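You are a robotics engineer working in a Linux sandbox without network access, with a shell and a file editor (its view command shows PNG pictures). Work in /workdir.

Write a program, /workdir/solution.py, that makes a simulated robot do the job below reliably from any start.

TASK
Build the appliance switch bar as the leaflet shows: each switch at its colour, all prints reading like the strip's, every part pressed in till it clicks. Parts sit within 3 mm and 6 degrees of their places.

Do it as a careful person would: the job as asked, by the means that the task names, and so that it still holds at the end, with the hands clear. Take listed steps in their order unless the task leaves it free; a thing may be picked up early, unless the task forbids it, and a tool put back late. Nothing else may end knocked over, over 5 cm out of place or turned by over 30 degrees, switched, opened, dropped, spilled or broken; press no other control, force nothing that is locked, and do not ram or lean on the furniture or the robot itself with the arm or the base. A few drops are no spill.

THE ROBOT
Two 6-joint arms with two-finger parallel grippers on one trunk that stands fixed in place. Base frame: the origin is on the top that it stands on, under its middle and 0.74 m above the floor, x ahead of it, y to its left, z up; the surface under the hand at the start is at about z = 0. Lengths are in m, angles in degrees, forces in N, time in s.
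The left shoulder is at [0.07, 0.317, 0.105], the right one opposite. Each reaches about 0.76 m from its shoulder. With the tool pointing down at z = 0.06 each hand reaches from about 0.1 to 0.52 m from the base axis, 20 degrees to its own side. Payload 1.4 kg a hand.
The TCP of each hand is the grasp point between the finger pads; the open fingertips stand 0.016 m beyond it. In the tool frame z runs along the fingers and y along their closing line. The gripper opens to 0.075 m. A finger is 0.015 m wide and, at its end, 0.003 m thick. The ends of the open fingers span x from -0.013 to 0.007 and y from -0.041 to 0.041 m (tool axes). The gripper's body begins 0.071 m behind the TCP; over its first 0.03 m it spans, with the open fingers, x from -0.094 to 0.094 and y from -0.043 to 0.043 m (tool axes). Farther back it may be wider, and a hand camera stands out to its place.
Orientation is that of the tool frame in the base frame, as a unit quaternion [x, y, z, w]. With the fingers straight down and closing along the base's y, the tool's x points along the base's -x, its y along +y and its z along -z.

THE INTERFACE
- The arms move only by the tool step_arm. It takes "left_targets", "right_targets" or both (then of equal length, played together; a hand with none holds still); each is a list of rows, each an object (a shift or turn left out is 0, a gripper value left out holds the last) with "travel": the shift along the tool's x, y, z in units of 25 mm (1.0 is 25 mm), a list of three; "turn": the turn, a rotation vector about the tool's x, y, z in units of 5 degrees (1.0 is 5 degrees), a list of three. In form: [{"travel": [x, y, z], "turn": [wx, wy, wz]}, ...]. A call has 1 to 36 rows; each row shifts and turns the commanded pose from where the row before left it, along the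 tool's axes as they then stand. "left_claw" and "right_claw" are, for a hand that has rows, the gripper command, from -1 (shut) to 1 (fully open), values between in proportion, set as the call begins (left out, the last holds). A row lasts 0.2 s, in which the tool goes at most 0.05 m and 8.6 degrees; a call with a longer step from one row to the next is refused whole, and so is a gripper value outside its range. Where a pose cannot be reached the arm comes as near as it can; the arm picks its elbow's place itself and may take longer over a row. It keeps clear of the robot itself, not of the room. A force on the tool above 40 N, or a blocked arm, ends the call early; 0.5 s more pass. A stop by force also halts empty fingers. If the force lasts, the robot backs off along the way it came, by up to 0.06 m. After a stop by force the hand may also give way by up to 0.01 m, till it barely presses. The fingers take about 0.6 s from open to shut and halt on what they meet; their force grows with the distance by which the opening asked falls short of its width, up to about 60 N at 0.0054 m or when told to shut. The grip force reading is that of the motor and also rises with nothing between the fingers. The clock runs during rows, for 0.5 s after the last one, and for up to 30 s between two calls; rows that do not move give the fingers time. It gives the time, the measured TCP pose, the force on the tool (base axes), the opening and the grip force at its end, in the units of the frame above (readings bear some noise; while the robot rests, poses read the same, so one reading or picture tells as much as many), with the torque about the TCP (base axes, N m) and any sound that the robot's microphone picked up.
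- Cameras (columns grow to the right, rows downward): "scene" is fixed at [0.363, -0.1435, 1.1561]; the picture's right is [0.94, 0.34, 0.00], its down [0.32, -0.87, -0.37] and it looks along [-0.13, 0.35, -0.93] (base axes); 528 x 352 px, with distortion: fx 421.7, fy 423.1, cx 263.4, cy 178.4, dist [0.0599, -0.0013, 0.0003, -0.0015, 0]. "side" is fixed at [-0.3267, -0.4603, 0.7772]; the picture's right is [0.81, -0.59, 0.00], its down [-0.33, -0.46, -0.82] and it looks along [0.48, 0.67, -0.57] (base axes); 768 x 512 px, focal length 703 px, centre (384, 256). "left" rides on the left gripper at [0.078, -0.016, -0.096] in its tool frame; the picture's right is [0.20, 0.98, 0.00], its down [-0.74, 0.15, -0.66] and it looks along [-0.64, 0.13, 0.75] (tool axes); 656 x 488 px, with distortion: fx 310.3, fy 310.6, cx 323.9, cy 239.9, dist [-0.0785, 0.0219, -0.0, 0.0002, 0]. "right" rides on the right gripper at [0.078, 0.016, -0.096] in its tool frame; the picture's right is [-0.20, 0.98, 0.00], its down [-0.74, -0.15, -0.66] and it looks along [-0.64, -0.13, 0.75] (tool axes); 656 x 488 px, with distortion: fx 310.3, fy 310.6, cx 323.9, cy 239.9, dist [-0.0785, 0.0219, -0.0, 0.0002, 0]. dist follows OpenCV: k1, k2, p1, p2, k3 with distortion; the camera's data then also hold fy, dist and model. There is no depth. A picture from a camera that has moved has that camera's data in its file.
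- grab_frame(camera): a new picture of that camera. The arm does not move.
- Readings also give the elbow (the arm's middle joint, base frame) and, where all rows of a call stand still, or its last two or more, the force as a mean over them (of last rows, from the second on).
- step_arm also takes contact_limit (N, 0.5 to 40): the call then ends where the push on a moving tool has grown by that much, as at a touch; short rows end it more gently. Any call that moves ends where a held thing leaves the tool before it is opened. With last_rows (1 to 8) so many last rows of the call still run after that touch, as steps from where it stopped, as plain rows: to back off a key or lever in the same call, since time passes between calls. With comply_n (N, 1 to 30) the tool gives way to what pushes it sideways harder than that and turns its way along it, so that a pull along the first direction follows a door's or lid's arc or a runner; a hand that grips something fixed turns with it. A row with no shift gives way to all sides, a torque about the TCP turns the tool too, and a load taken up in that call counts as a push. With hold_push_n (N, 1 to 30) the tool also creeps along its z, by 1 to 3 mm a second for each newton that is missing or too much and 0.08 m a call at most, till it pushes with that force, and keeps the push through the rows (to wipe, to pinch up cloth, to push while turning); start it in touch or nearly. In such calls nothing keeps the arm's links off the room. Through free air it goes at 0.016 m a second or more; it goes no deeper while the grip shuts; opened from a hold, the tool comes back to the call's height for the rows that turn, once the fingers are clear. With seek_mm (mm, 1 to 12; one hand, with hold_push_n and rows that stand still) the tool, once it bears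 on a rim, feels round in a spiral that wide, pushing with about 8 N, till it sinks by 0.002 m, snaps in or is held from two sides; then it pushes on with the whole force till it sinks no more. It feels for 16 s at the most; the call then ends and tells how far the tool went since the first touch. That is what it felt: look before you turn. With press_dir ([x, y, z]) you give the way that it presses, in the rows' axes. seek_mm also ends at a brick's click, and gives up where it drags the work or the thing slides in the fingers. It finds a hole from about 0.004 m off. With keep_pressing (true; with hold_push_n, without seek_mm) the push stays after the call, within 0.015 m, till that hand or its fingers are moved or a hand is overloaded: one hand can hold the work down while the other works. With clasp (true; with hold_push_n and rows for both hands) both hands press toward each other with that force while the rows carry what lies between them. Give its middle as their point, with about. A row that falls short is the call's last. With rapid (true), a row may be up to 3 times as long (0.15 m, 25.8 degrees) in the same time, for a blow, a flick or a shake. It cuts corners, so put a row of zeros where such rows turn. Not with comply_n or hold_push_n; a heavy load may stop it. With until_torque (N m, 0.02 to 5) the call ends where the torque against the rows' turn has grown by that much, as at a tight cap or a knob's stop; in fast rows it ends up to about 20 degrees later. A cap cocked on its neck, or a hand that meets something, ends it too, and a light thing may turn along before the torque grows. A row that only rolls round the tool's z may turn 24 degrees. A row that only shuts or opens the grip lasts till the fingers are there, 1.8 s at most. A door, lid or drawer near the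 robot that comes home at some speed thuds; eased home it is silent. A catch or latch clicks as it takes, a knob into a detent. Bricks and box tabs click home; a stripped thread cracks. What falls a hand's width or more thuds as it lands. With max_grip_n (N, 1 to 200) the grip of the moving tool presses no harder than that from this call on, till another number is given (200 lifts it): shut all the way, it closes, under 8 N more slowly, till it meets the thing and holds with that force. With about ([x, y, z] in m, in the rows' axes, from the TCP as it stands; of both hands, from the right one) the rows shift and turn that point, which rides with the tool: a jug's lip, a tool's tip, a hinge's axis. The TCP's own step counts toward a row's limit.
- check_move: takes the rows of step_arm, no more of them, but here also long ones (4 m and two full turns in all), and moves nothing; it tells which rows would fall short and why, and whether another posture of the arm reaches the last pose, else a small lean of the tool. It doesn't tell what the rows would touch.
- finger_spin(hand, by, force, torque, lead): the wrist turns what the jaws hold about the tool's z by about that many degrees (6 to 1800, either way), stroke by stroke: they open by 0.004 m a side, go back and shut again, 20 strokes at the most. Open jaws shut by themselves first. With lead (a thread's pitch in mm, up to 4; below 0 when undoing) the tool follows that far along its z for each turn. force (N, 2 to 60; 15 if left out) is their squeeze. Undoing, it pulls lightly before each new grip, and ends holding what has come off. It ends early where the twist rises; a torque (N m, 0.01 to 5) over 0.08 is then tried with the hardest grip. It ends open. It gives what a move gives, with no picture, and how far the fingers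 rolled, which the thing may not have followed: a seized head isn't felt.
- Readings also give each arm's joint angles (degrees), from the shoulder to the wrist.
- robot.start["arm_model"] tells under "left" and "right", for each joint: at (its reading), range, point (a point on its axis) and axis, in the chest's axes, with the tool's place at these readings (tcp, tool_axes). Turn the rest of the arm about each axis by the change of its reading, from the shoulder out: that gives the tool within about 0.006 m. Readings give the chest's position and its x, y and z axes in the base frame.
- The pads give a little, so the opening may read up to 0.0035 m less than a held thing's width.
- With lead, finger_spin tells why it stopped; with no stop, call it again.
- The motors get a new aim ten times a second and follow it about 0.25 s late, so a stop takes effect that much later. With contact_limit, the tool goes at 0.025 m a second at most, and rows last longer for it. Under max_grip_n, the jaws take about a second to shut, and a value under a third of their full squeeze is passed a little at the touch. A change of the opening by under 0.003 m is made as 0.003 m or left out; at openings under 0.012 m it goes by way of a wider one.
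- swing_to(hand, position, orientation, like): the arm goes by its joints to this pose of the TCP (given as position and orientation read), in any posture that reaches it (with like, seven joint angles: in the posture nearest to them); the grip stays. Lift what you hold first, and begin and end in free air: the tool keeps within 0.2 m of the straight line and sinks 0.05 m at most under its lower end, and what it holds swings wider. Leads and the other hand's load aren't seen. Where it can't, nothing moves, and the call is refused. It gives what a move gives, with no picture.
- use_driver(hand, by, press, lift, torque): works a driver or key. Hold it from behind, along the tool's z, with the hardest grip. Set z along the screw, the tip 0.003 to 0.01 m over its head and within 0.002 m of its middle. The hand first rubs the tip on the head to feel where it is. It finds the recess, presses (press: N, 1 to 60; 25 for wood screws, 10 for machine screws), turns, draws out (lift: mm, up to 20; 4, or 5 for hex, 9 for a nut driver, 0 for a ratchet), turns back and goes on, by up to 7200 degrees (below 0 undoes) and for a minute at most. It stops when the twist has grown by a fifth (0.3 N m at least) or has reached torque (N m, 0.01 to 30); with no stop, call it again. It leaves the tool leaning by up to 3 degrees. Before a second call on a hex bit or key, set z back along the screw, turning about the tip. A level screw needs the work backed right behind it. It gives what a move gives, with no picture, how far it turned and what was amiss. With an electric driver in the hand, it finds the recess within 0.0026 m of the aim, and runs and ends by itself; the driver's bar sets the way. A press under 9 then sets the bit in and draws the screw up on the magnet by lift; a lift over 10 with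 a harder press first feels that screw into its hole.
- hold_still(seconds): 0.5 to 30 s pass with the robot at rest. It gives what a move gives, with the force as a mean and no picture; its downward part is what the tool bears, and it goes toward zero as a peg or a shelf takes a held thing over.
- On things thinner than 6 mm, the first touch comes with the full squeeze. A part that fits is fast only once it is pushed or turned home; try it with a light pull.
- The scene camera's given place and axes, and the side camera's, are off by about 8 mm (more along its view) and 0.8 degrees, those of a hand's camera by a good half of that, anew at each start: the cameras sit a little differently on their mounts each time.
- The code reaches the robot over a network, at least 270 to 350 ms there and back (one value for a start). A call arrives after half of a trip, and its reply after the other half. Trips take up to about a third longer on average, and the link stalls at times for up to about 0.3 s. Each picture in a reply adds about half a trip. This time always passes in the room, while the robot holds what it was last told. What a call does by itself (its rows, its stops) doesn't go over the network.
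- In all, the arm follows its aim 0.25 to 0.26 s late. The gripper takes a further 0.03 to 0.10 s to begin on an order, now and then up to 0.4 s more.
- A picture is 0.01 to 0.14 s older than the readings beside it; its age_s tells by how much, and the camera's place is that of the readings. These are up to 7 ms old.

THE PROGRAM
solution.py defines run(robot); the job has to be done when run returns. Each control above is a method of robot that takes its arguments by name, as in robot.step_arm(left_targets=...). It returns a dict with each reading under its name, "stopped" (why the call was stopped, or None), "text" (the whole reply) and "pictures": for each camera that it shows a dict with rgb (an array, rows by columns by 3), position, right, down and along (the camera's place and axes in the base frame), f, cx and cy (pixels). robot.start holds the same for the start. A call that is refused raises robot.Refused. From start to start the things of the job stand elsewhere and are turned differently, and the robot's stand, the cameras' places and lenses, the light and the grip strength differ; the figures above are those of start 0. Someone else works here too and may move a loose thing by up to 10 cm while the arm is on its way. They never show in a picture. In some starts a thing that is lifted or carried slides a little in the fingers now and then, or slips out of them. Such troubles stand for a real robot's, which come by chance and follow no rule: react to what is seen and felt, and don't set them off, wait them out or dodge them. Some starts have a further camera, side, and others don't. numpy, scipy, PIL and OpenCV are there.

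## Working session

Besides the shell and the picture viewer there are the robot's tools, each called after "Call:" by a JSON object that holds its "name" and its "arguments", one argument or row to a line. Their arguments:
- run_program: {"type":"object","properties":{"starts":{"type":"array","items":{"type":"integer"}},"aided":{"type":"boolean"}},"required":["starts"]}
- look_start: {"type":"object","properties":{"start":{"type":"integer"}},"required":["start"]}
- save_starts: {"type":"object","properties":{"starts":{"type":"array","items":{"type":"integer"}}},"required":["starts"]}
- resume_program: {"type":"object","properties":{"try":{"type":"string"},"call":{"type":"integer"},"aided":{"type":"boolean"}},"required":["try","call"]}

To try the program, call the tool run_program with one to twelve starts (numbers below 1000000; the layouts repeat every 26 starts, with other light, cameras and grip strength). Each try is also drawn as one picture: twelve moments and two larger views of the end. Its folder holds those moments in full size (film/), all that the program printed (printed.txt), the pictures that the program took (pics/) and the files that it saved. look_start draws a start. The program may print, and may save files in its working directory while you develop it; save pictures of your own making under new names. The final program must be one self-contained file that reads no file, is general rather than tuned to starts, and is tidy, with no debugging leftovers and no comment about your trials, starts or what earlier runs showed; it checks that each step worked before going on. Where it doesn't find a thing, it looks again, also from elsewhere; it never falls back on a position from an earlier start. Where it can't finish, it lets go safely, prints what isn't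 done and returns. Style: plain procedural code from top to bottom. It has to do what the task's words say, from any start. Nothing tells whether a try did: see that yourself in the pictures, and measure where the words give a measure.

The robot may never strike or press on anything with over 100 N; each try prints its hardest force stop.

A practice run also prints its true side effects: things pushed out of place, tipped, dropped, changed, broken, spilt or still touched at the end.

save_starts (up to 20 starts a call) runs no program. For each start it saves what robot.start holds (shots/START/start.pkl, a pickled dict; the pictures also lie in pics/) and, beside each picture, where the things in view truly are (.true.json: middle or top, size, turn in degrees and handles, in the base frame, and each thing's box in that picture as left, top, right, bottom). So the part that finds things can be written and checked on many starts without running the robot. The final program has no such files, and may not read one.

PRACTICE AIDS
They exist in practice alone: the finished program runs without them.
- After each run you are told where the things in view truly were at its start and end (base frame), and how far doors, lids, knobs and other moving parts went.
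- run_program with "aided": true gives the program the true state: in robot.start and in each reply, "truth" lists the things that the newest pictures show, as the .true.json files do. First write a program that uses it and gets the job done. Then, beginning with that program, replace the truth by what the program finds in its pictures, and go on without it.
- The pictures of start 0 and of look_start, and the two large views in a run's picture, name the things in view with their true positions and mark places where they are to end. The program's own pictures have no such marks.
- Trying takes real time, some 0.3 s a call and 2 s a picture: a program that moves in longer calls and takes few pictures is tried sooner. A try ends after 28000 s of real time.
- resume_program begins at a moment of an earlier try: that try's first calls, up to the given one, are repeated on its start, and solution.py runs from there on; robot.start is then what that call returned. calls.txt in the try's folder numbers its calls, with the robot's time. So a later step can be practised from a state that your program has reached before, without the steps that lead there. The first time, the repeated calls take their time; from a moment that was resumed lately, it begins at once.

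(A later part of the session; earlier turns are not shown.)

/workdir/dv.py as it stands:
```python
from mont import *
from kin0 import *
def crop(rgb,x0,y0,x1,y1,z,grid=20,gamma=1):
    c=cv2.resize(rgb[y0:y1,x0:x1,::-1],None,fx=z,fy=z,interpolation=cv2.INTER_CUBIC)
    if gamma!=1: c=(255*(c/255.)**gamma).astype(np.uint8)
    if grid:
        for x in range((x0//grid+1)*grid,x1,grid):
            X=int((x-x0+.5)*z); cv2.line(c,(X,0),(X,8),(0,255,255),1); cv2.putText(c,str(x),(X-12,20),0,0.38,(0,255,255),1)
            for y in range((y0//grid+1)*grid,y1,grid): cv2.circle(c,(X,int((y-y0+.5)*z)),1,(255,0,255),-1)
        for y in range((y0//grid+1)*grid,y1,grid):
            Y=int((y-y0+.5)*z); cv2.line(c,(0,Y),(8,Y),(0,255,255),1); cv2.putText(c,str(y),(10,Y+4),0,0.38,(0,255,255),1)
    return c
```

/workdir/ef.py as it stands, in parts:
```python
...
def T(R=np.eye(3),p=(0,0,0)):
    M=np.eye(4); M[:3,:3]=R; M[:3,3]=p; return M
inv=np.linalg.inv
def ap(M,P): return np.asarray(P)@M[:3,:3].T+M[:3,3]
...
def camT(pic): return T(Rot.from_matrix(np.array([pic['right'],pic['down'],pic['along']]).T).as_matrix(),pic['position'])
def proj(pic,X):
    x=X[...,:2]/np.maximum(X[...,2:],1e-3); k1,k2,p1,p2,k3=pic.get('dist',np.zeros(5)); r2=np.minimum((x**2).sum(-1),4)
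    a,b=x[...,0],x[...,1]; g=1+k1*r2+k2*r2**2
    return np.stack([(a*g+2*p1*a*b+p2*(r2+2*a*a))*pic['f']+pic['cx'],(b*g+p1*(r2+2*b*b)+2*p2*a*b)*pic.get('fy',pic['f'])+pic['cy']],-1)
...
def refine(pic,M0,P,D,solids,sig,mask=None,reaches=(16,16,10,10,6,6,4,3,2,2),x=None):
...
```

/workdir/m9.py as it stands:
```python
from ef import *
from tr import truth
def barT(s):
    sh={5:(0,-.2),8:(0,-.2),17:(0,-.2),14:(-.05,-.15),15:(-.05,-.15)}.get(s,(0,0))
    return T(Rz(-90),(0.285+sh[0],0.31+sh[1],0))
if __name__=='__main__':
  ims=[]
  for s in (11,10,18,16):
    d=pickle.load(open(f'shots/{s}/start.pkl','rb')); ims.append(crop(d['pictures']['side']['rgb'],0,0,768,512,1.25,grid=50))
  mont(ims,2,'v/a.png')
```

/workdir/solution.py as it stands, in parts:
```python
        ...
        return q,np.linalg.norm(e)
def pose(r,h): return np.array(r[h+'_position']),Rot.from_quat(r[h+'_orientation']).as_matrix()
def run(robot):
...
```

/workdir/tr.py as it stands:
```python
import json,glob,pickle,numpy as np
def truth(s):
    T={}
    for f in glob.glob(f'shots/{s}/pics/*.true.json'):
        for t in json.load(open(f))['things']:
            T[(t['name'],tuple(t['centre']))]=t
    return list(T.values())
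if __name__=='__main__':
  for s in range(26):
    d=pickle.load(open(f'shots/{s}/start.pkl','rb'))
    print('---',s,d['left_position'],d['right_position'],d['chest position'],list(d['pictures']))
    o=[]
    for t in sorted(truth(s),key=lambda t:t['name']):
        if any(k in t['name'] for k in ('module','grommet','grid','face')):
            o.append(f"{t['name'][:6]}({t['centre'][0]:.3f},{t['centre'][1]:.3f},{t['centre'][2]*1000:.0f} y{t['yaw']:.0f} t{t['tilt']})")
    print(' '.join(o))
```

View /workdir/v/a.png

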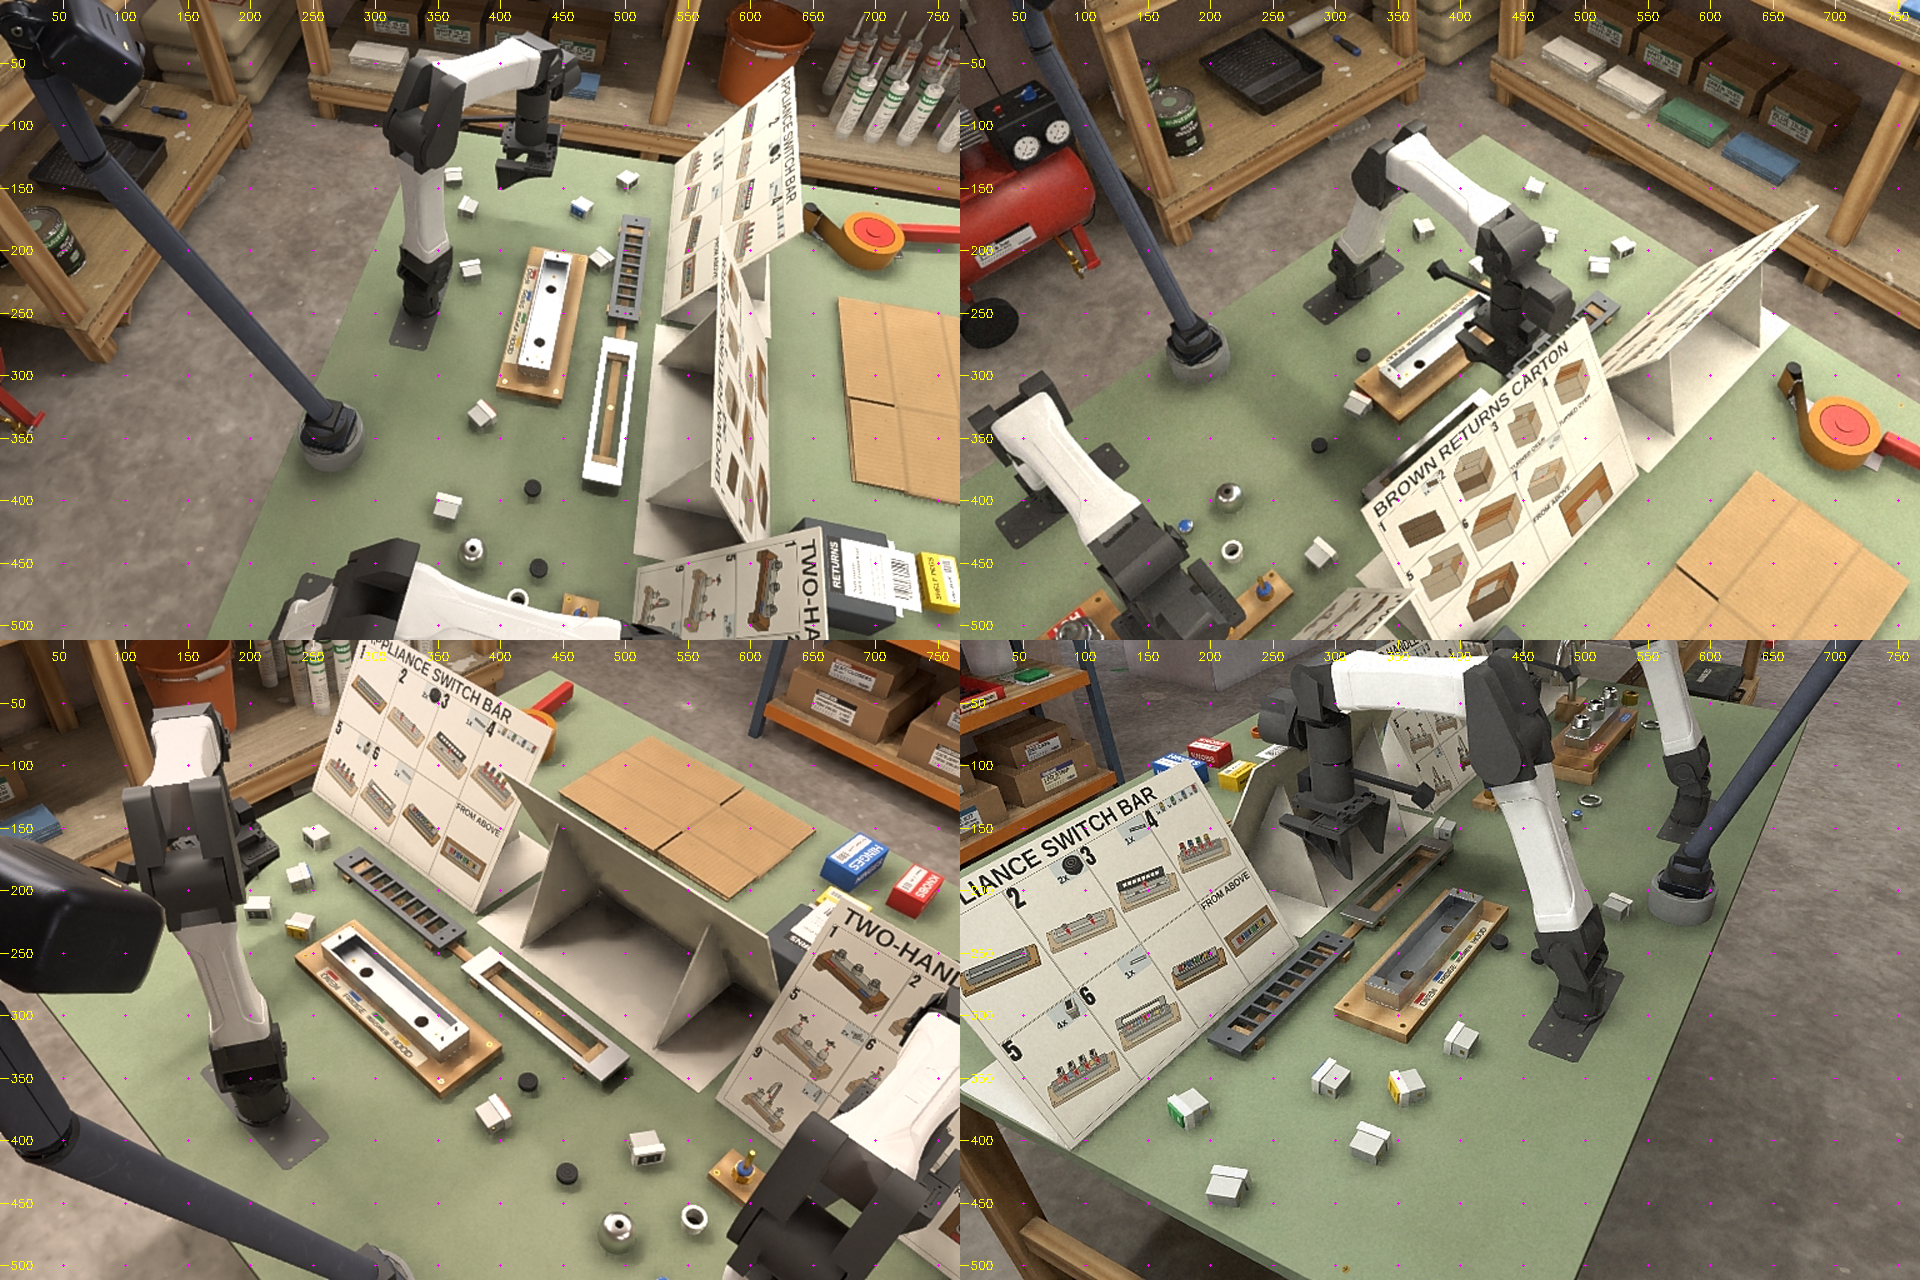

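```bash
cd /workdir; export OMP_NUM_THREADS=1; cat > m10.py <<'E'
from ef import *
from m9 import barT
import m4
np.set_printoptions(suppress=True,linewidth=200)
rng=np.random.default_rng(0)
def calib(s,cam='side'):
    d=pickle.load(open(f'shots/{s}/start.pkl','rb')); pic=d['pictures'][cam]; best=(None,0); M0=inv(camT(pic))@barT(s)
    for k in range(30):
        M,sc=refine(pic,M0@T(p=rng.normal(size=3)*[.01,.01,0]),m4.P,m4.D,m4.S,[12]*3+[.6]*3,None,reaches=(8,6,4,3,2,2))
        if sc>best[1]: best=(M,sc)
    return d,pic,best[0],best[1]
if __name__=='__main__':
  off={11:(0,0),10:(960,0),18:(0,640),16:(960,640)}
  cams={s:calib(s) for s in off}; print([round(c[3],2) for c in cams.values()])
  ob={'ct+':{11:(722,228),10:(1586,320),18:(503,769)},'ct-':{11:(712,482),10:(1361,505),18:(770,936)},'cb+':{11:(657,325),18:(478,918)},'cb-':{11:(634,554),18:(700,1091),10:(1356,577)},
  'ot+':{11:(792,67),10:(1817,206)},'ot-':{11:(802,232),18:(546,719),16:(1192,762)},'ob+':{11:(675,160),18:(313,793),16:(1072,1146)},'ob-':{11:(662,316),18:(476,912),16:(1296,947)},
  'tb':{11:(637,567),18:(716,1101)},'tt':{11:(821,527),18:(842,896)},'mast':{11:(331,440),10:(1199,355),16:(1682,893)},'gus+':{11:(657,368),18:(521,944)},'gus-':{11:(646,502),18:(656,1047)},'gust':{11:(713,325),18:(560,825)}}
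  for k,o in ob.items():
    f=lambda x:np.concatenate([proj(cams[s][1],ap(cams[s][2],x))-(np.array(u)-off[s])/1.25 for s,u in o.items()])
    r=least_squares(f,[0,.2,.1]); print(k,(r.x*1000).round(),ap(barT(0),r.x).round(3),np.abs(r.fun).max().round(1))
  s=10;f=lambda x:proj(cams[s][1],ap(cams[s][2],np.r_[x,0]))-(np.array((1637,472))-off[s])/1.25
  print('cbot',least_squares(f,[0,.2]).x)
  s=16
  for u in ((1072,1146+30),(1260,1279),(1597,1279),(1812,712),(960,1068)):
    f=lambda x:proj(cams[s][1],ap(cams[s][2],np.r_[x,0]))-(np.array(u)-off[s])/1.25
    print('table',ap(barT(0),np.r_[least_squares(f,[0,.2]).x,0]).round(3))
E
time python3 m10.py
```

```text
[0.7, 0.53, 0.79, 0.84]
ct+ [-38. 241. 263.] [0.526 0.348 0.263] 0.6
ct- [381. 235. 274.] [ 0.52  -0.071  0.274] 2.4
cb+ [-37. 198.   9.] [0.483 0.347 0.009] 1.3
cb- [381. 198.   4.] [ 0.483 -0.071  0.004] 0.3
ot+ [-474.  353.  265.] [0.638 0.784 0.265] 0.0
ot- [-54. 344. 268.] [0.629 0.364 0.268] 9.1
ob+ [-474.  197.    2.] [0.482 0.784 0.002] 3.9
ob- [-56. 202.   1.] [0.487 0.366 0.001] 4.4
tb [402. 203.   3.] [ 0.488 -0.092  0.003] 1.6
tt [400. 357. 264.] [ 0.642 -0.09   0.264] 0.4
mast [ 315. -283.   22.] [ 0.002 -0.005  0.022] 2.2
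gus+ [ 49. 206.   9.] [0.491 0.261 0.009] 3.2
gus- [301. 207.  11.] [0.492 0.009 0.011] 0.5
gust [ 75. 250. 209.] [0.535 0.235 0.209] 12.1
cbot [-0.04641883  0.38171958]
table [0.448 0.812 0.   ]
table [0.196 0.812 0.   ]
table [-0.09  0.66  0.  ]
table [-0.073 -0.972  0.   ]
table [0.695 0.764 0.   ]
real	0m6.098s
user	0m5.607s
sys	0m0.480s
```

```bash
cd /workdir; export OMP_NUM_THREADS=1; cat > k1.py <<'E'
import numpy as np, cv2, time, pickle
from scipy.spatial.transform import Rotation
inv=np.linalg.inv
def rot(axis,deg):
    a=np.radians(np.asarray(deg,float)); M=np.zeros(a.shape+(4,4)); k='xyz'.index(axis); i,j=(k+1)%3,(k+2)%3
    M[...,k,k]=M[...,3,3]=1; M[...,i,i]=M[...,j,j]=np.cos(a); M[...,j,i]=np.sin(a); M[...,i,j]=-np.sin(a)
    return M
def shift(x,y,z):
    M=np.eye(4); M[:3,3]=x,y,z; return M
BASE={'left':np.array([60,300,104.9]),'right':np.array([60,-300,104.9])}
def links(h,q):
    q=np.asarray(q,float)
    turret=shift(*BASE[h])@rot('z',q[...,0])
    upper=turret@shift(20,0,0)@rot('y',q[...,1])
    fore=upper@shift(0,0,264)@rot('y',q[...,2])
    wrist=fore@shift(-60,0,245)@rot('y',q[...,3])
    tool=wrist@shift(0,0,74)@rot('x',q[...,4])@rot('z',q[...,5])@shift(44,0,166.2)
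    return turret,upper,fore,wrist,tool
def fk(h,q): return links(h,q)[-1]
def ik(h,M):
    W=(M@[-44,0,-166.2,1])[...,:3]-BASE[h]
    q1=np.degrees(np.arctan2(W[...,1],W[...,0])); R=rot('z',-q1)@M
    b=np.arctan2(R[...,0,2],R[...,2,2])%(2*np.pi); q5=-np.arcsin(np.clip(R[...,1,2],-1,1)); q6=np.arctan2(R[...,1,0],R[...,1,1])
    r=np.hypot(W[...,0],W[...,1])-20-74*np.sin(b); z=W[...,2]-74*np.cos(b); L=np.hypot(60,245)
    g=np.arccos(np.clip((r*r+z*z-264**2-L*L)/(2*264*L),-1,1))
    q2=np.arctan2(r,z)-np.arctan2(L*np.sin(g),264+L*np.cos(g)); q3=g+np.arctan2(60,245)
    return np.stack([q1,*np.degrees([q2,q3,b-q2-q3,q5,q6])],-1)
def read(r,h):
    M=shift(*np.array(r[h+'_position'])*1000); M[:3,:3]=Rotation.from_quat(r[h+'_orientation']).as_matrix(); return M
def untw(M): return np.r_[M[:3,3],np.degrees(Rotation.from_matrix(M[:3,:3]).as_rotvec())]
def tw(x):
    M=shift(*x[:3]); M[:3,:3]=Rotation.from_rotvec(np.radians(x[3:])).as_matrix(); return M
DOWN=rot('y',180)
E
python3 -c "
from k1 import *
np.set_printoptions(suppress=True,linewidth=200)
st,log=pickle.load(open('runs/006_start1/log.pkl','rb'))
for l in log[5:40:4]:
    r=l[1]; q=ik('left',read(r,'left')); print(q.round(2),r['left_joint angles'],r['left_orientation'],np.abs(fk('left',q)-read(r,'left')).max().round(4))
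print(ik('right',read(st,'right')),st['right_joint angles'])
"
cat > e5.py <<'E'
def run(robot):
    h='left'; rng=np.random.default_rng(1); log=[]; S={}
    def swing(M):
        r=robot.swing_to(hand=h,position=list(M[:3,3]/1000),orientation=list(Rotation.from_matrix(M[:3,:3]).as_quat())); S['c']=M; S['r']=r
        log.append(('swing',M,r))
    def step(M,n=1,wait=0,tag='step',**kw):
        q0,q1=ik(h,S['c']),ik(h,M); rows=[]
        for k in range(1,n+1):
            N=fk(h,q0+(q1-q0)*k/n); d=untw(inv(S['c'])@N); S['c']=N; rows.append({'travel':list(d[:3]/25),'turn':list(d[3:]/5)})
        r=robot.step_arm(left_targets=rows+[{}]*wait,**kw); S['r']=r; log.append((tag,M,r)); return r
    r=robot.step_arm(left_targets=[{'travel':[0,0,-0.5]}]); print(r['text'])
    for p,yaw,tilt in (((200,500,110),60,0),((285,310,120),90,0),((285,310,120),-90,0),((200,130,100),-50,0),((300,620,90),50,0),((150,560,90),160,35)):
        M=shift(*p)@rot('z',yaw)@rot('y',tilt)@DOWN; swing(M); q=ik(h,M)
        for k in range(16):
            step(fk(h,q+rng.normal(size=6)*[.7,1,1,1,1.2,1.2]),1,0)
            if k%4==0:
                r=robot.hold_still(seconds=0.5); log.append(('hold',S['c'],r))
        r=robot.hold_still(seconds=3); log.append(('hold3',S['c'],r))
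    print(r['text'])
    pickle.dump(log,open('log.pkl','wb'))
E
cat k1.py e5.py > solution.py
```

```text
[-14.39  13.64  98.93  80.74   3.63 -14.08] [14.4, 13.6, 0.0, 99.0, 80.7, 86.4, 14.1] [-0.001, 0.993, -0.002, -0.12] 0.0
[ 12.2   -0.41 124.01  68.87  32.47 -68.47] [-12.2, -0.4, 0.0, 124.0, 68.8, 57.5, 68.5] [-0.641, 0.708, -0.196, -0.223] 0.0
[ 19.74  -5.45 118.18  71.39   8.75 -64.17] [-19.7, -5.5, 0.0, 118.2, 71.4, 81.3, 64.3] [-0.668, 0.739, -0.057, -0.062] 0.0
[17.69 14.93 97.72 81.18 -5.08 17.99] [-17.7, 15.0, 0.0, 97.7, 81.2, 95.0, -18.0] [0.008, 0.992, 0.005, -0.128] 0.0
[ 44.79  21.87  98.76  87.21  21.24 -34.19] [-44.8, 21.9, 0.0, 98.7, 87.3, 68.8, 34.2] [-0.641, 0.708, -0.2, -0.219] 0.0
[  6.82  28.03  80.15  68.15   2.39 -30.6 ] [-6.8, 28.0, 0.0, 80.1, 68.2, 87.7, 30.6] [-0.32, 0.947, -0.027, 0.027] 0.0
[ -2.77  14.42  91.    69.91   0.71 -38.11] [2.7, 14.5, 0.0, 90.9, 70.0, 89.3, 38.0] [-0.303, 0.952, -0.02, 0.036] 0.0
[76.96 25.34 84.22 61.38  0.05  0.31] [-77.0, 25.3, 0.0, 84.3, 61.3, 89.9, -0.3] [-0.618, 0.782, 0.049, 0.062] 0.0
[ 65.15  29.91  77.57  72.07  -0.05 -78.49] [-65.2, 29.9, 0.0, 77.6, 72.1, 90.0, 78.4] [0.95, -0.312, 0.0, -0.004] 0.0
[ 0.56852389 25.40968798 73.59802425 81.90555335 -0.35283046  0.56571186] [0.5, 25.4, 0.0, 73.7, 81.9, 89.6, 0.5]
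```

Call:
{"name": "run_program", "arguments": {
  "starts": [1,2,3]
}}

```text
start 1: the program ran to its end; ended at 166 s after 133 calls; force stops 0; side effects: none; picture: runs/007_start1/film.png
truly, at the start (base frame, m): cable grommet middle [0.262, 0.1, 0.008], turned -168.0 degrees; cable grommet middle [0.325, 0.075, 0.008], turned -125.0 degrees; grid frame middle [0.42, 0.465, 0.017], turned -90.0 degrees; red oven switch module middle [0.29, -0.001, 0.012], turned 60.0 degrees; blue fridge switch module middle [0.143, 0.67, 0.012], turned -72.0 degrees; green washer switch module middle [0.252, 0.576, 0.012], turned -7.0 degrees; yellow hood switch module middle [0.449, 0.665, 0.012], turned -102.0 degrees; fuse module middle [0.163, 0.379, 0.012], turned 7.0 degrees; fuse module middle [0.208, 0.509, 0.012], turned 174.0 degrees; fuse module middle [0.106, 0.042, 0.012], turned 71.0 degrees; fuse module middle [0.263, 0.642, 0.012], turned -89.0 degrees; clip-on face plate middle [0.42, 0.155, 0.017], turned -90.0 degrees; red tap valve middle [0.415, -0.25, 0.035], turned -90.0 degrees; cross handle middle [0.33, -0.265, 0.007], turned -100.0 degrees; blue tap valve middle [0.415, -0.18, 0.035], turned -90.0 degrees; spout bush middle [0.33, -0.175, 0.011], turned -90.0 degrees
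truly, at the end (base frame, m): cable grommet middle [0.262, 0.1, 0.008], turned -168.0 degrees; cable grommet middle [0.325, 0.075, 0.008], turned -125.0 degrees; grid frame middle [0.42, 0.465, 0.017], turned -90.0 degrees; red oven switch module middle [0.29, -0.001, 0.012], turned 60.0 degrees; blue fridge switch module middle [0.143, 0.67, 0.012], turned -72.0 degrees; green washer switch module middle [0.252, 0.576, 0.012], turned -7.0 degrees; yellow hood switch module middle [0.449, 0.665, 0.012], turned -102.0 degrees; fuse module middle [0.163, 0.379, 0.012], turned 7.0 degrees; fuse module middle [0.208, 0.509, 0.012], turned 174.0 degrees; fuse module middle [0.106, 0.042, 0.012], turned 71.0 degrees; fuse module middle [0.263, 0.642, 0.012], turned -89.0 degrees; clip-on face plate middle [0.42, 0.155, 0.017], turned -90.0 degrees; red tap valve middle [0.415, -0.25, 0.035], turned -90.0 degrees; cross handle middle [0.33, -0.265, 0.007], turned -100.0 degrees; blue tap valve middle [0.415, -0.18, 0.035], turned -90.0 degrees; spout bush middle [0.33, -0.175, 0.011], turned -90.0 degrees
time: 0.9
left_position: [0.0864, 0.638, 0.133]
left_orientation: [-0.002, 1.0, 0.003, -0.004]
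left_contact_force: [0.3, 0.2, -0.1]
left_ft_torque: [0.04, 0.01, -0.02]
left_gripper_width: 0.0751
left_grasp_force: 0.1
left_joint angles: [-78.0, 16.0, 0.0, 84.6, 79.2, 90.5, -77.8]
left_elbow: [0.079, 0.3909, 0.3588]
right_position: [0.3968, -0.2949, 0.1248]
right_orientation: [0.0, 1.0, 0.003, -0.008]
right_contact_force: [0.7, -0.2, 1.4]
right_ft_torque: [0.0, 0.0, -0.02]
right_gripper_width: 0.0751
right_grasp_force: 0.0
right_joint angles: [0.6, 25.4, 0.0, 73.7, 81.9, 89.6, 0.5]
right_elbow: [0.193, -0.2989, 0.3441]
left joints allow a turn about the tool's z of: [30.0, -210.0]
chest position: [-0.0, -0.0, 0.1049]
chest axes: [[1.0, 0.0, 0.0], [0.0, 1.0, 0.0], [0.0, 0.0, 1.0]]
time: 165.4
left_position: [0.152, 0.5569, 0.0865]
left_orientation: [0.938, -0.14, 0.306, 0.079]
left_contact_force: [-0.1, -0.2, 0.8]
left_mean force: [0.34, 0.13, 0.77]
left_ft_torque: [-0.02, -0.03, 0.0]
left_gripper_width: 0.0751
left_grasp_force: 0.0
left_joint angles: [-96.3, 17.3, 0.0, 108.4, 74.4, 58.5, 61.0]
left_elbow: [0.049, 0.3981, 0.3569]
right_position: [0.3968, -0.295, 0.1247]
right_orientation: [0.0, 1.0, 0.003, -0.008]
right_contact_force: [0.4, -0.2, 0.5]
right_mean force: [0.02, -0.16, -0.03]
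right_ft_torque: [0.0, 0.01, -0.01]
right_gripper_width: 0.0751
right_grasp_force: 0.0
right_joint angles: [0.6, 25.4, 0.0, 73.7, 81.9, 89.6, 0.6]
right_elbow: [0.193, -0.2989, 0.3441]
chest position: [-0.0, -0.0, 0.1049]
chest axes: [[1.0, 0.0, 0.0], [0.0, 1.0, 0.0], [0.0, 0.0, 1.0]]

start 2: the program ran to its end; ended at 165 s after 133 calls; force stops 0; side effects: none; picture: runs/007_start2/film.png
truly, at the start (base frame, m): cable grommet middle [0.419, -0.044, 0.008], turned 18.0 degrees; cable grommet middle [0.204, 0.244, 0.008], turned -14.0 degrees; grid frame middle [0.42, 0.465, 0.017], turned -90.0 degrees; red oven switch module middle [0.338, 0.13, 0.012], turned 166.0 degrees; blue fridge switch module middle [0.341, 0.672, 0.012], turned 82.0 degrees; green washer switch module middle [0.36, 0.293, 0.012], turned -1.0 degrees; yellow hood switch module middle [0.135, 0.545, 0.012], turned -68.0 degrees; fuse module middle [0.254, 0.635, 0.012], turned 158.0 degrees; fuse module middle [0.268, 0.52, 0.012], turned 73.0 degrees; fuse module middle [0.089, 0.153, 0.012], turned -4.0 degrees; fuse module middle [0.338, 0.562, 0.012], turned -152.0 degrees; clip-on face plate middle [0.42, 0.155, 0.017], turned -90.0 degrees; red tap valve middle [0.415, -0.25, 0.035], turned -90.0 degrees; cross handle middle [0.33, -0.265, 0.007], turned -100.0 degrees; blue tap valve middle [0.415, -0.18, 0.035], turned -90.0 degrees; spout bush middle [0.33, -0.175, 0.011], turned -90.0 degrees
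truly, at the end (base frame, m): cable grommet middle [0.419, -0.044, 0.008], turned 18.0 degrees; cable grommet middle [0.204, 0.244, 0.008], turned -14.0 degrees; grid frame middle [0.42, 0.465, 0.017], turned -90.0 degrees; red oven switch module middle [0.338, 0.13, 0.012], turned 166.0 degrees; blue fridge switch module middle [0.341, 0.672, 0.012], turned 82.0 degrees; green washer switch module middle [0.36, 0.293, 0.012], turned -1.0 degrees; yellow hood switch module middle [0.135, 0.545, 0.012], turned -68.0 degrees; fuse module middle [0.254, 0.635, 0.012], turned 158.0 degrees; fuse module middle [0.268, 0.52, 0.012], turned 73.0 degrees; fuse module middle [0.089, 0.153, 0.012], turned -4.0 degrees; fuse module middle [0.356, 0.508, 0.012], turned -161.0 degrees; clip-on face plate middle [0.42, 0.155, 0.017], turned -90.0 degrees; red tap valve middle [0.415, -0.25, 0.035], turned -90.0 degrees; cross handle middle [0.33, -0.265, 0.007], turned -100.0 degrees; blue tap valve middle [0.415, -0.18, 0.035], turned -90.0 degrees; spout bush middle [0.33, -0.175, 0.011], turned -90.0 degrees
time: 0.9
left_position: [0.1611, 0.5412, 0.137]
left_orientation: [-0.002, 1.0, 0.006, -0.002]
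left_contact_force: [-0.6, -0.7, -1.7]
left_ft_torque: [0.01, -0.01, -0.02]
left_gripper_width: 0.075
left_grasp_force: 0.0
left_joint angles: [-58.6, 1.7, 0.0, 100.2, 77.7, 90.6, -58.5]
left_elbow: [0.074, 0.3239, 0.3692]
right_position: [0.3956, -0.2959, 0.125]
right_orientation: [-0.001, 1.0, 0.003, -0.01]
right_contact_force: [-0.2, 0.1, 0.2]
right_ft_torque: [-0.01, -0.02, -0.03]
right_gripper_width: 0.075
right_grasp_force: 0.1
right_joint angles: [0.4, 25.3, 0.0, 73.8, 82.0, 89.6, 0.3]
right_elbow: [0.193, -0.299, 0.3441]
left joints allow a turn about the tool's z of: [60.0, -190.0]
chest position: [0.0001, 0.0, 0.105]
chest axes: [[1.0, 0.0, 0.0], [0.0, 1.0, 0.0], [0.0, 0.0, 1.0]]
time: 165.3
left_position: [0.1512, 0.5553, 0.0869]
left_orientation: [0.939, -0.138, 0.304, 0.078]
left_contact_force: [0.1, 0.3, 1.1]
left_mean force: [0.35, 0.02, 0.76]
left_ft_torque: [0.01, -0.01, -0.02]
left_gripper_width: 0.075
left_grasp_force: 0.0
left_joint angles: [-96.4, 16.9, 0.0, 108.8, 74.4, 58.6, 61.0]
left_elbow: [0.0489, 0.3962, 0.3579]
right_position: [0.3956, -0.2961, 0.1249]
right_orientation: [-0.001, 1.0, 0.003, -0.01]
right_contact_force: [0.2, -0.3, 0.1]
right_mean force: [0.1, 0.02, -0.05]
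right_ft_torque: [0.02, -0.02, -0.03]
right_gripper_width: 0.075
right_grasp_force: 0.0
right_joint angles: [0.4, 25.3, 0.0, 73.8, 82.0, 89.6, 0.3]
right_elbow: [0.193, -0.299, 0.3441]
chest position: [0.0001, 0.0, 0.105]
chest axes: [[1.0, 0.0, 0.0], [0.0, 1.0, 0.0], [0.0, 0.0, 1.0]]

start 3: the program ran to its end; ended at 175 s after 133 calls; force stops 0; side effects: none; picture: runs/007_start3/film.png
truly, at the start (base frame, m): cable grommet middle [0.18, 0.111, 0.008], turned 8.0 degrees; cable grommet middle [0.254, -0.013, 0.008], turned 10.0 degrees; grid frame middle [0.42, 0.465, 0.017], turned -90.0 degrees; red oven switch module middle [0.291, 0.13, 0.012], turned 80.0 degrees; blue fridge switch module middle [0.051, 0.562, 0.012], turned 119.0 degrees; green washer switch module middle [0.2, 0.336, 0.012], turned -13.0 degrees; yellow hood switch module middle [0.33, 0.751, 0.012], turned -166.0 degrees; fuse module middle [0.175, 0.661, 0.012], turned 168.0 degrees; fuse module middle [0.169, 0.569, 0.012], turned 130.0 degrees; fuse module middle [0.341, 0.033, 0.012], turned -93.0 degrees; fuse module middle [0.342, 0.622, 0.012], turned -158.0 degrees; clip-on face plate middle [0.42, 0.155, 0.017], turned -90.0 degrees; red tap valve middle [0.415, -0.25, 0.035], turned -90.0 degrees; cross handle middle [0.33, -0.265, 0.007], turned -100.0 degrees; blue tap valve middle [0.415, -0.18, 0.035], turned -90.0 degrees; spout bush middle [0.33, -0.175, 0.011], turned -90.0 degrees
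truly, at the end (base frame, m): cable grommet middle [0.18, 0.111, 0.008], turned 8.0 degrees; cable grommet middle [0.254, -0.013, 0.008], turned 10.0 degrees; grid frame middle [0.42, 0.465, 0.017], turned -90.0 degrees; red oven switch module middle [0.291, 0.13, 0.012], turned 80.0 degrees; blue fridge switch module middle [0.051, 0.562, 0.012], turned 119.0 degrees; green washer switch module middle [0.2, 0.336, 0.012], turned -13.0 degrees; yellow hood switch module middle [0.33, 0.751, 0.012], turned -166.0 degrees; fuse module middle [0.175, 0.661, 0.012], turned 168.0 degrees; fuse module middle [0.169, 0.569, 0.012], turned 130.0 degrees; fuse module middle [0.341, 0.033, 0.012], turned -93.0 degrees; fuse module middle [0.342, 0.622, 0.012], turned -158.0 degrees; clip-on face plate middle [0.42, 0.155, 0.017], turned -90.0 degrees; red tap valve middle [0.415, -0.25, 0.035], turned -90.0 degrees; cross handle middle [0.33, -0.265, 0.007], turned -100.0 degrees; blue tap valve middle [0.415, -0.18, 0.035], turned -90.0 degrees; spout bush middle [0.33, -0.175, 0.011], turned -90.0 degrees
time: 0.9
left_position: [0.0866, 0.6378, 0.138]
left_orientation: [-0.003, 1.0, 0.002, -0.001]
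left_contact_force: [-0.6, -3.3, -1.0]
left_ft_torque: [0.05, -0.01, 0.03]
left_gripper_width: 0.0749
left_grasp_force: 0.0
left_joint angles: [-78.1, 16.1, 0.0, 83.3, 80.5, 90.2, -77.8]
left_elbow: [0.0791, 0.3912, 0.3591]
right_position: [0.3965, -0.2959, 0.1247]
right_orientation: [0.002, 1.0, 0.003, -0.009]
right_contact_force: [0.1, -0.1, -0.6]
right_ft_torque: [0.02, -0.02, 0.01]
right_gripper_width: 0.0749
right_grasp_force: 0.1
right_joint angles: [0.4, 25.4, 0.0, 73.7, 82.0, 89.7, 0.6]
right_elbow: [0.1929, -0.299, 0.344]
left joints allow a turn about the tool's z of: [30.0, -210.0]
chest position: [0.0, -0.0001, 0.1048]
chest axes: [[1.0, 0.0, 0.0], [0.0, 1.0, 0.0], [0.0, 0.0, 1.0]]
time: 174.7
left_position: [0.1515, 0.5546, 0.0879]
left_orientation: [0.94, -0.14, 0.303, 0.078]
left_contact_force: [0.4, 0.2, 0.9]
left_mean force: [0.15, -0.07, 1.06]
left_ft_torque: [-0.01, -0.04, -0.01]
left_gripper_width: 0.0749
left_grasp_force: 0.1
left_joint angles: [-96.3, 16.5, 0.0, 108.8, 74.5, 58.8, 61.1]
left_elbow: [0.0499, 0.3951, 0.3579]
right_position: [0.3966, -0.2961, 0.1246]
right_orientation: [0.002, 1.0, 0.003, -0.009]
right_contact_force: [0.7, 1.0, -0.2]
right_mean force: [0.03, 0.01, 0.03]
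right_ft_torque: [-0.01, 0.01, 0.02]
right_gripper_width: 0.0749
right_grasp_force: 0.0
right_joint angles: [0.4, 25.4, 0.0, 73.7, 81.9, 89.7, 0.6]
right_elbow: [0.1929, -0.299, 0.344]
chest position: [0.0, -0.0001, 0.1048]
chest axes: [[1.0, 0.0, 0.0], [0.0, 1.0, 0.0], [0.0, 0.0, 1.0]]
```

```bash
cd /workdir; export OMP_NUM_THREADS=1; cat > a1.py <<'E'
from k1 import *
import matplotlib
E
python3 -c "import matplotlib; print(matplotlib.__version__)"; cat > a1.py <<'E'
from k1 import *
np.set_printoptions(suppress=True,linewidth=200,precision=2)
for s in (1,3):
    log=pickle.load(open(f'runs/007_start{s}/log.pkl','rb')); last=None
    print('start',s)
    for tag,M,r in log[:44 if s==1 else 22]:
        qc=ik('left',M); q=ik('left',read(r,'left'))
        if last is not None: print(tag.ljust(5),'push',(qc-last),'rest',qc-q)
        last=q
E
python3 a1.py
```

```text
start 1
step  push [ 0.12  0.05  1.01 -1.67  1.19 -0.1 ] rest [-0.01  0.29  0.39 -0.41  0.37  0.28]
hold  push [-0.01  0.29  0.39 -0.41  0.37  0.28] rest [-0.02  0.32  0.35 -0.41  0.37  0.28]
step  push [-0.64  0.08  0.39  1.19 -0.68  0.4 ] rest [-0.27  0.17  0.28  0.43 -0.18  0.35]
step  push [-0.41 -0.57 -0.57  0.74 -0.16 -0.66] rest [-0.31 -0.52 -0.55  0.36 -0.27 -0.56]
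step  push [-0.34 -0.61 -0.06 -0.52  1.24  1.  ] rest [-0.14 -0.65 -0.03 -0.25  0.47  0.18]
step  push [-1.49 -2.28 -0.21 -0.4  -0.82 -0.77] rest [-0.31 -0.47 -0.2  -0.11 -0.42 -0.15]
hold  push [-0.31 -0.47 -0.2  -0.11 -0.42 -0.15] rest [-0.36 -0.53 -0.15 -0.15 -0.52 -0.19]
step  push [ 3.02  0.25 -0.35  2.31 -0.    0.35] rest [ 0.37  0.22 -0.3   0.69  0.11  0.2 ]
step  push [-1.47 -0.32  0.25 -1.25 -2.14 -1.41] rest [-0.1  -0.2   0.1  -0.37 -0.38 -0.15]
step  push [ 0.21  0.51 -0.17 -0.39  1.14  0.06] rest [ 0.15  0.13 -0.07 -0.2   0.42  0.16]
step  push [ 0.62  1.97  0.35 -1.11  1.26  0.17] rest [0.46 0.63 0.12 0.06 0.68 0.12]
hold  push [0.46 0.63 0.12 0.06 0.68 0.12] rest [0.45 0.64 0.09 0.08 0.68 0.1 ]
step  push [ 0.65 -1.33  0.68  0.88 -1.7   0.33] rest [ 0.25 -0.51  0.16  0.36 -0.32  0.28]
step  push [-0.32  0.83 -1.74 -0.73  1.42  0.1 ] rest [ 0.13  0.56 -0.57 -0.22  0.63  0.2 ]
step  push [ 0.26  1.05 -1.24  1.14  1.86  0.4 ] rest [ 0.13  0.42 -0.4   0.14  0.46  0.44]
step  push [-0.61  0.41  1.5   0.78 -1.42 -0.98] rest [-0.4   0.28  0.28  0.47 -0.39 -0.27]
hold  push [-0.4   0.28  0.28  0.47 -0.39 -0.27] rest [-0.36  0.3   0.24  0.49 -0.39 -0.39]
step  push [ 0.13 -0.9   0.76 -0.21 -1.93 -0.05] rest [-0.02 -0.64  0.12  0.02 -0.34 -0.18]
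step  push [ 0.68  0.49 -1.29 -0.17  2.15  1.81] rest [ 0.34  0.64 -0.98 -0.13  0.53  0.18]
step  push [ 0.33  0.22 -0.44 -0.39  1.26 -3.08] rest [ 0.13  0.13 -0.31 -0.35  0.33 -0.36]
hold3 push [ 0.13  0.13 -0.31 -0.35  0.33 -0.36] rest [ 0.11  0.09 -0.27 -0.35  0.33 -0.38]
swing push [-42.78 -12.62   9.4    2.79  -0.94 -69.95] rest [-0.31 -0.7   0.49  0.52 -0.75 -0.39]
step  push [-0.41 -0.66 -0.93  0.85 -1.53  0.64] rest [-0.38 -0.63 -0.29 -0.06 -0.47  0.1 ]
hold  push [-0.38 -0.63 -0.29 -0.06 -0.47  0.1 ] rest [-0.3  -0.57 -0.3  -0.01 -0.41  0.18]
step  push [-0.29  0.06  2.35  0.04 -0.68 -2.67] rest [-0.38  0.03  0.84 -0.   -0.31 -0.64]
step  push [ 0.94 -0.75 -1.07 -0.24  0.51  2.2 ] rest [ 0.56 -0.69 -0.33 -0.15  0.4   0.68]
step  push [-0.64 -0.56 -0.35  0.17 -0.61  0.46] rest [-0.27 -0.47 -0.26  0.07 -0.3   0.19]
step  push [ 0.77 -2.01 -2.01  0.22  4.   -1.81] rest [ 0.44 -0.89 -0.41  0.12  0.37 -0.16]
hold  push [ 0.44 -0.89 -0.41  0.12  0.37 -0.16] rest [ 0.45 -0.85 -0.4   0.18  0.43 -0.15]
step  push [-1.5   1.26  1.22 -0.95 -3.04  1.69] rest [-0.44  0.72  0.38 -0.04 -0.52  0.1 ]
step  push [ 0.15  0.41  1.04 -0.38 -0.49 -1.68] rest [ 0.25 -0.06  0.45 -0.14 -0.03 -0.29]
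step  push [ 0.54 -1.46 -0.47  2.17  0.29  0.79] rest [ 0.26 -0.54 -0.34  0.41  0.12  0.35]
step  push [ 0.61  0.16  0.53 -0.63  0.52 -0.98] rest [ 0.26  0.18  0.44 -0.33  0.39 -0.03]
hold  push [ 0.26  0.18  0.44 -0.33  0.39 -0.03] rest [ 0.22  0.16  0.42 -0.3   0.39 -0.07]
step  push [ 0.44 -0.   -0.41 -1.63 -0.42  3.27] rest [ 0.34  0.03 -0.32 -0.33 -0.13  0.24]
step  push [-1.07  0.78 -1.4   0.57  1.42 -1.99] rest [-0.34  0.24 -0.42  0.08  0.22 -0.28]
step  push [0.04 0.31 2.42 0.75 1.51 0.26] rest [0.06 0.34 0.42 0.33 0.57 0.26]
step  push [ 0.08 -0.02 -0.35 -0.23 -1.83  0.21] rest [-0.04 -0.03 -0.32 -0.23 -0.34 -0.06]
hold  push [-0.04 -0.03 -0.32 -0.23 -0.34 -0.06] rest [-0.08 -0.06 -0.29 -0.23 -0.34 -0.11]
step  push [-0.83  0.9  -0.8  -1.51  0.47  1.27] rest [-0.13  0.83 -0.9  -0.05  0.32  0.43]
step  push [ 1.38  0.17 -1.25  4.    0.61 -2.51] rest [ 0.28 -0.1  -0.65  0.48  0.52 -0.3 ]
step  push [-0.61 -0.17 -1.27 -2.23 -1.09  2.53] rest [-0.21 -0.14 -0.38 -0.44 -0.22  0.35]
hold3 push [-0.21 -0.14 -0.38 -0.44 -0.22  0.35] rest [-0.26 -0.07 -0.42 -0.31 -0.26  0.13]
start 3
step  push [ 0.19  0.22  0.8  -1.38  1.19  0.33] rest [-0.07  0.11  0.41 -0.25  0.63  0.23]
hold  push [-0.07  0.11  0.41 -0.25  0.63  0.23] rest [-0.03  0.13  0.4  -0.27  0.63  0.27]
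step  push [-0.64 -0.11  0.44  1.32 -0.42  0.39] rest [-0.34 -0.08  0.38  0.42 -0.23  0.02]
step  push [-0.48 -0.82 -0.46  0.73 -0.21 -0.99] rest [-0.4  -0.81 -0.39  0.13 -0.22 -0.49]
step  push [-0.43 -0.9   0.1  -0.74  1.28  1.06] rest [-0.4  -0.7   0.13 -0.46  0.52  0.18]
step  push [-1.75 -2.33 -0.06 -0.6  -0.77 -0.77] rest [-0.38 -0.68 -0.07 -0.19 -0.23 -0.57]
hold  push [-0.38 -0.68 -0.07 -0.19 -0.23 -0.57] rest [-0.4  -0.7  -0.03 -0.26 -0.33 -0.59]
step  push [ 2.98  0.07 -0.23  2.21  0.19 -0.06] rest [-0.    0.05 -0.25  0.64  0.06 -0.18]
step  push [-1.85 -0.48  0.3  -1.29 -2.19 -1.79] rest [-0.43 -0.49  0.28 -0.15 -0.69 -0.48]
step  push [-0.12  0.21  0.02 -0.16  0.83 -0.27] rest [-0.04  0.17  0.05 -0.2   0.47 -0.18]
step  push [ 0.43  2.    0.47 -1.12  1.31 -0.18] rest [ 0.09  0.87  0.22 -0.07  0.58 -0.26]
hold  push [ 0.09  0.87  0.22 -0.07  0.58 -0.26] rest [ 0.11  0.8   0.25 -0.14  0.63 -0.23]
step  push [ 0.31 -1.16  0.85  0.66 -1.75 -0.01] rest [ 0.12 -0.58  0.36  0.23 -0.57  0.05]
step  push [-0.46  0.77 -1.53 -0.86  1.16 -0.13] rest [-0.11  0.48 -0.41 -0.56  0.62 -0.05]
step  push [ 0.01  0.97 -1.08  0.8   1.85  0.16] rest [-0.01  0.43 -0.33 -0.16  0.56  0.04]
step  push [-0.75  0.42  1.57  0.48 -1.33 -1.38] rest [-0.32  0.51  0.64  0.18 -0.28 -0.19]
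hold  push [-0.32  0.51  0.64  0.18 -0.28 -0.19] rest [-0.33  0.47  0.67  0.14 -0.38 -0.36]
step  push [ 0.16 -0.73  1.19 -0.56 -1.92 -0.01] rest [ 0.05 -0.65  0.48 -0.28 -0.5   0.05]
step  push [ 0.75  0.48 -0.93 -0.47  1.99  2.04] rest [ 0.41  0.34 -0.55 -0.41  0.48  0.45]
step  push [ 0.4  -0.09 -0.01 -0.67  1.21 -2.81] rest [ 0.35  0.01 -0.1  -0.55  0.63 -0.2 ]
hold3 push [ 0.35  0.01 -0.1  -0.55  0.63 -0.2 ] rest [ 0.31 -0.01 -0.05 -0.57  0.63 -0.24]Traceback (most recent call last):
  File "<string>", line 1, in <module>
    import matplotlib; print(matplotlib.__version__)
    ^^^^^^^^^^^^^^^^^
ModuleNotFoundError: No module named 'matplotlib'
```

```bash
cd /workdir; export OMP_NUM_THREADS=1; cat >> k1.py <<'E'
def jac(h,q):
    M=fk(h,q); N=fk(h,q+np.eye(6)*1e-3)
    return np.r_[(N[:,:3,3]-M[:3,3]).T,np.degrees(Rotation.from_matrix(N[:,:3,:3]@M[:3,:3].T).as_rotvec()).T]/1e-3
E
cat > a2.py <<'E'
from k1 import *
np.set_printoptions(suppress=True,linewidth=200,precision=3)
for s in (1,2,3):
    log=pickle.load(open(f'runs/007_start{s}/log.pkl','rb')); X=[];Y=[];Pu=[];last=None
    for tag,M,r in log:
        qc=ik('left',M); q=ik('left',read(r,'left')); J=jac('left',q); J[:3]*=180/np.pi/1000
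        if last is not None and tag=='step': X.append(qc-q); Y.append(J.T@np.r_[r['left_contact_force'],r['left_ft_torque']]); Pu.append(qc-last)
        last=q
    X=np.array(X);Y=np.array(Y);Pu=np.array(Pu)
    for j in range(6):
        c=np.polyfit(np.radians(X[:,j]),Y[:,j],1); a=X[Pu[:,j]>1,j]; b=X[Pu[:,j]<-1,j]
        print(s,j,'kp',c.round(2),'res',(Y[:,j]-np.polyval(c,np.radians(X[:,j]))).std().round(3),'db+',a.mean().round(2),a.std().round(2),'db-',b.mean().round(2),b.std().round(2))
E
python3 a2.py; head -20 runs/007_start1/calls.txt; ls -la --time-style=full-iso runs/007_start*/ | grep -E "log.pkl|film.png"; ls -la --time-style=full-iso solution.py
```

```text
1 0 kp [-15.83  -0.01] res 0.207 db+ 0.34 0.12 db- -0.36 0.14
1 1 kp [0.34 0.03] res 0.262 db+ 0.59 0.18 db- -0.83 0.38
1 2 kp [-46.78  -0.03] res 0.482 db+ 0.49 0.19 db- -0.51 0.25
1 3 kp [ 1.38 -0.02] res 0.422 db+ 0.31 0.18 db- -0.31 0.21
1 4 kp [-1.8 -0. ] res 0.109 db+ 0.45 0.13 db- -0.37 0.12
1 5 kp [-1.25 -0.  ] res 0.05 db+ 0.36 0.22 db- -0.31 0.15
2 0 kp [-16.39  -0.03] res 0.157 db+ 0.26 0.13 db- -0.28 0.11
2 1 kp [-9.34  0.05] res 0.246 db+ 0.63 0.23 db- -0.67 0.37
2 2 kp [-41.29  -0.07] res 0.4 db+ 0.37 0.24 db- -0.76 0.26
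2 3 kp [-2.77  0.01] res 0.345 db+ 0.45 0.2 db- -0.33 0.19
2 4 kp [-3.38  0.01] res 0.098 db+ 0.38 0.13 db- -0.36 0.11
2 5 kp [-3.49 -0.  ] res 0.05 db+ 0.38 0.13 db- -0.32 0.14
3 0 kp [-19.56  -0.01] res 0.181 db+ 0.28 0.21 db- -0.42 0.15
3 1 kp [1.75 0.06] res 0.282 db+ 0.69 0.23 db- -0.67 0.18
3 2 kp [-46.74  -0.01] res 0.461 db+ 0.49 0.19 db- -0.64 0.19
3 3 kp [7.13 0.04] res 0.421 db+ 0.33 0.16 db- -0.34 0.16
3 4 kp [-2.97  0.  ] res 0.125 db+ 0.54 0.15 db- -0.49 0.15
3 5 kp [-2.22 -0.  ] res 0.052 db+ 0.32 0.16 db- -0.36 0.18
1 0.9 s step_arm
2 2.4 s swing_to
3 3.4 s step_arm
4 4.7 s hold_still
5 5.8 s step_arm
6 6.8 s step_arm
7 7.8 s step_arm
8 8.8 s step_arm
9 10.2 s hold_still
10 11.2 s step_arm
11 12.2 s step_arm
12 13.3 s step_arm
13 14.3 s step_arm
14 15.6 s hold_still
15 16.6 s step_arm
16 17.7 s step_arm
17 18.7 s step_arm
18 19.9 s step_arm
19 21.2 s hold_still
20 22.2 s step_arm
-rw-r--r--  1 agent agent 1433293 1970-01-01 00:00:00.000000000 +0000 film.png
-rw-r--r--  1 agent agent  269970 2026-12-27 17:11:15.181545860 +0000 log.pkl
-rw-r--r--  1 agent agent 1483269 1970-01-01 00:00:00.000000000 +0000 film.png
-rw-r--r--  1 agent agent  269996 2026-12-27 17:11:16.054899515 +0000 log.pkl
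-rw-r--r--  1 agent agent 1445251 1970-01-01 00:00:00.000000000 +0000 film.png
-rw-r--r--  1 agent agent  270482 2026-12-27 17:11:17.534429403 +0000 log.pkl
-rw-r--r-- 1 agent agent 3026 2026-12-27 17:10:00.263100004 +0000 solution.py
```

```bash
cd /workdir; export OMP_NUM_THREADS=1; cat > e6.py <<'E'
DB=np.array([.33,.66,.52,.34,.43,.34])
def run(robot):
    h='left'; rng=np.random.default_rng(1); log=[]; S={}
    def swing(M):
        r=robot.swing_to(hand=h,position=list(M[:3,3]/1000),orientation=list(Rotation.from_matrix(M[:3,:3]).as_quat())); S['c']=M; S['r']=r
    def play(Q):
        rows=[]
        for q in Q:
            N=fk(h,q); d=untw(inv(S['c'])@N); S['c']=N; rows.append({'travel':list(d[:3]/25),'turn':list(d[3:]/5)})
        r=robot.step_arm(left_targets=rows); S['r']=r; return ik(h,read(r,h))
    for p,yaw,tilt in (((285,310,120),90,0),((200,130,100),-50,0)):
        M=shift(*p)@rot('z',yaw)@rot('y',tilt)@DOWN; swing(M); q0=ik(h,M)
        for k in range(4):
          for mode in ('d1','d2','d3','it','ff'):
            q=q0+rng.normal(size=6)*1.2; t=S['r']['time']; now=ik(h,read(S['r'],h)); out=[]
            if mode=='d1': out.append(play([q+DB*a*(-1)**i for i,a in enumerate(np.linspace(3,0,14))]))
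            if mode=='d2': out.append(play([q+DB*a*(-1)**i for i,a in enumerate(np.linspace(2,0,10)) for _ in (0,1)]))
            if mode=='d3': out.append(play([q+DB*a*(-1)**i for i,a in enumerate(np.linspace(5,0,20))]))
            if mode in('it','ff'):
                c=q+np.sign(q-now)*DB*(0.6 if mode=='it' else 1); sg=np.sign(q-now)
                for i in range(6):
                    now=play([c]); out.append(now); e=q-now
                    big=np.abs(e)>.04; same=np.sign(e)==sg
                    c=np.where(big,np.where(same,c+e*(1 if mode=='it' else 1.3),q+np.sign(e)*DB*.7),c); sg=np.where(big,np.sign(e),sg)
            log.append((mode,q,out,S['r']['time']-t))
    pickle.dump(log,open('log.pkl','wb'))
E
cat k1.py e6.py > solution.py
```

```text
(no output)
```

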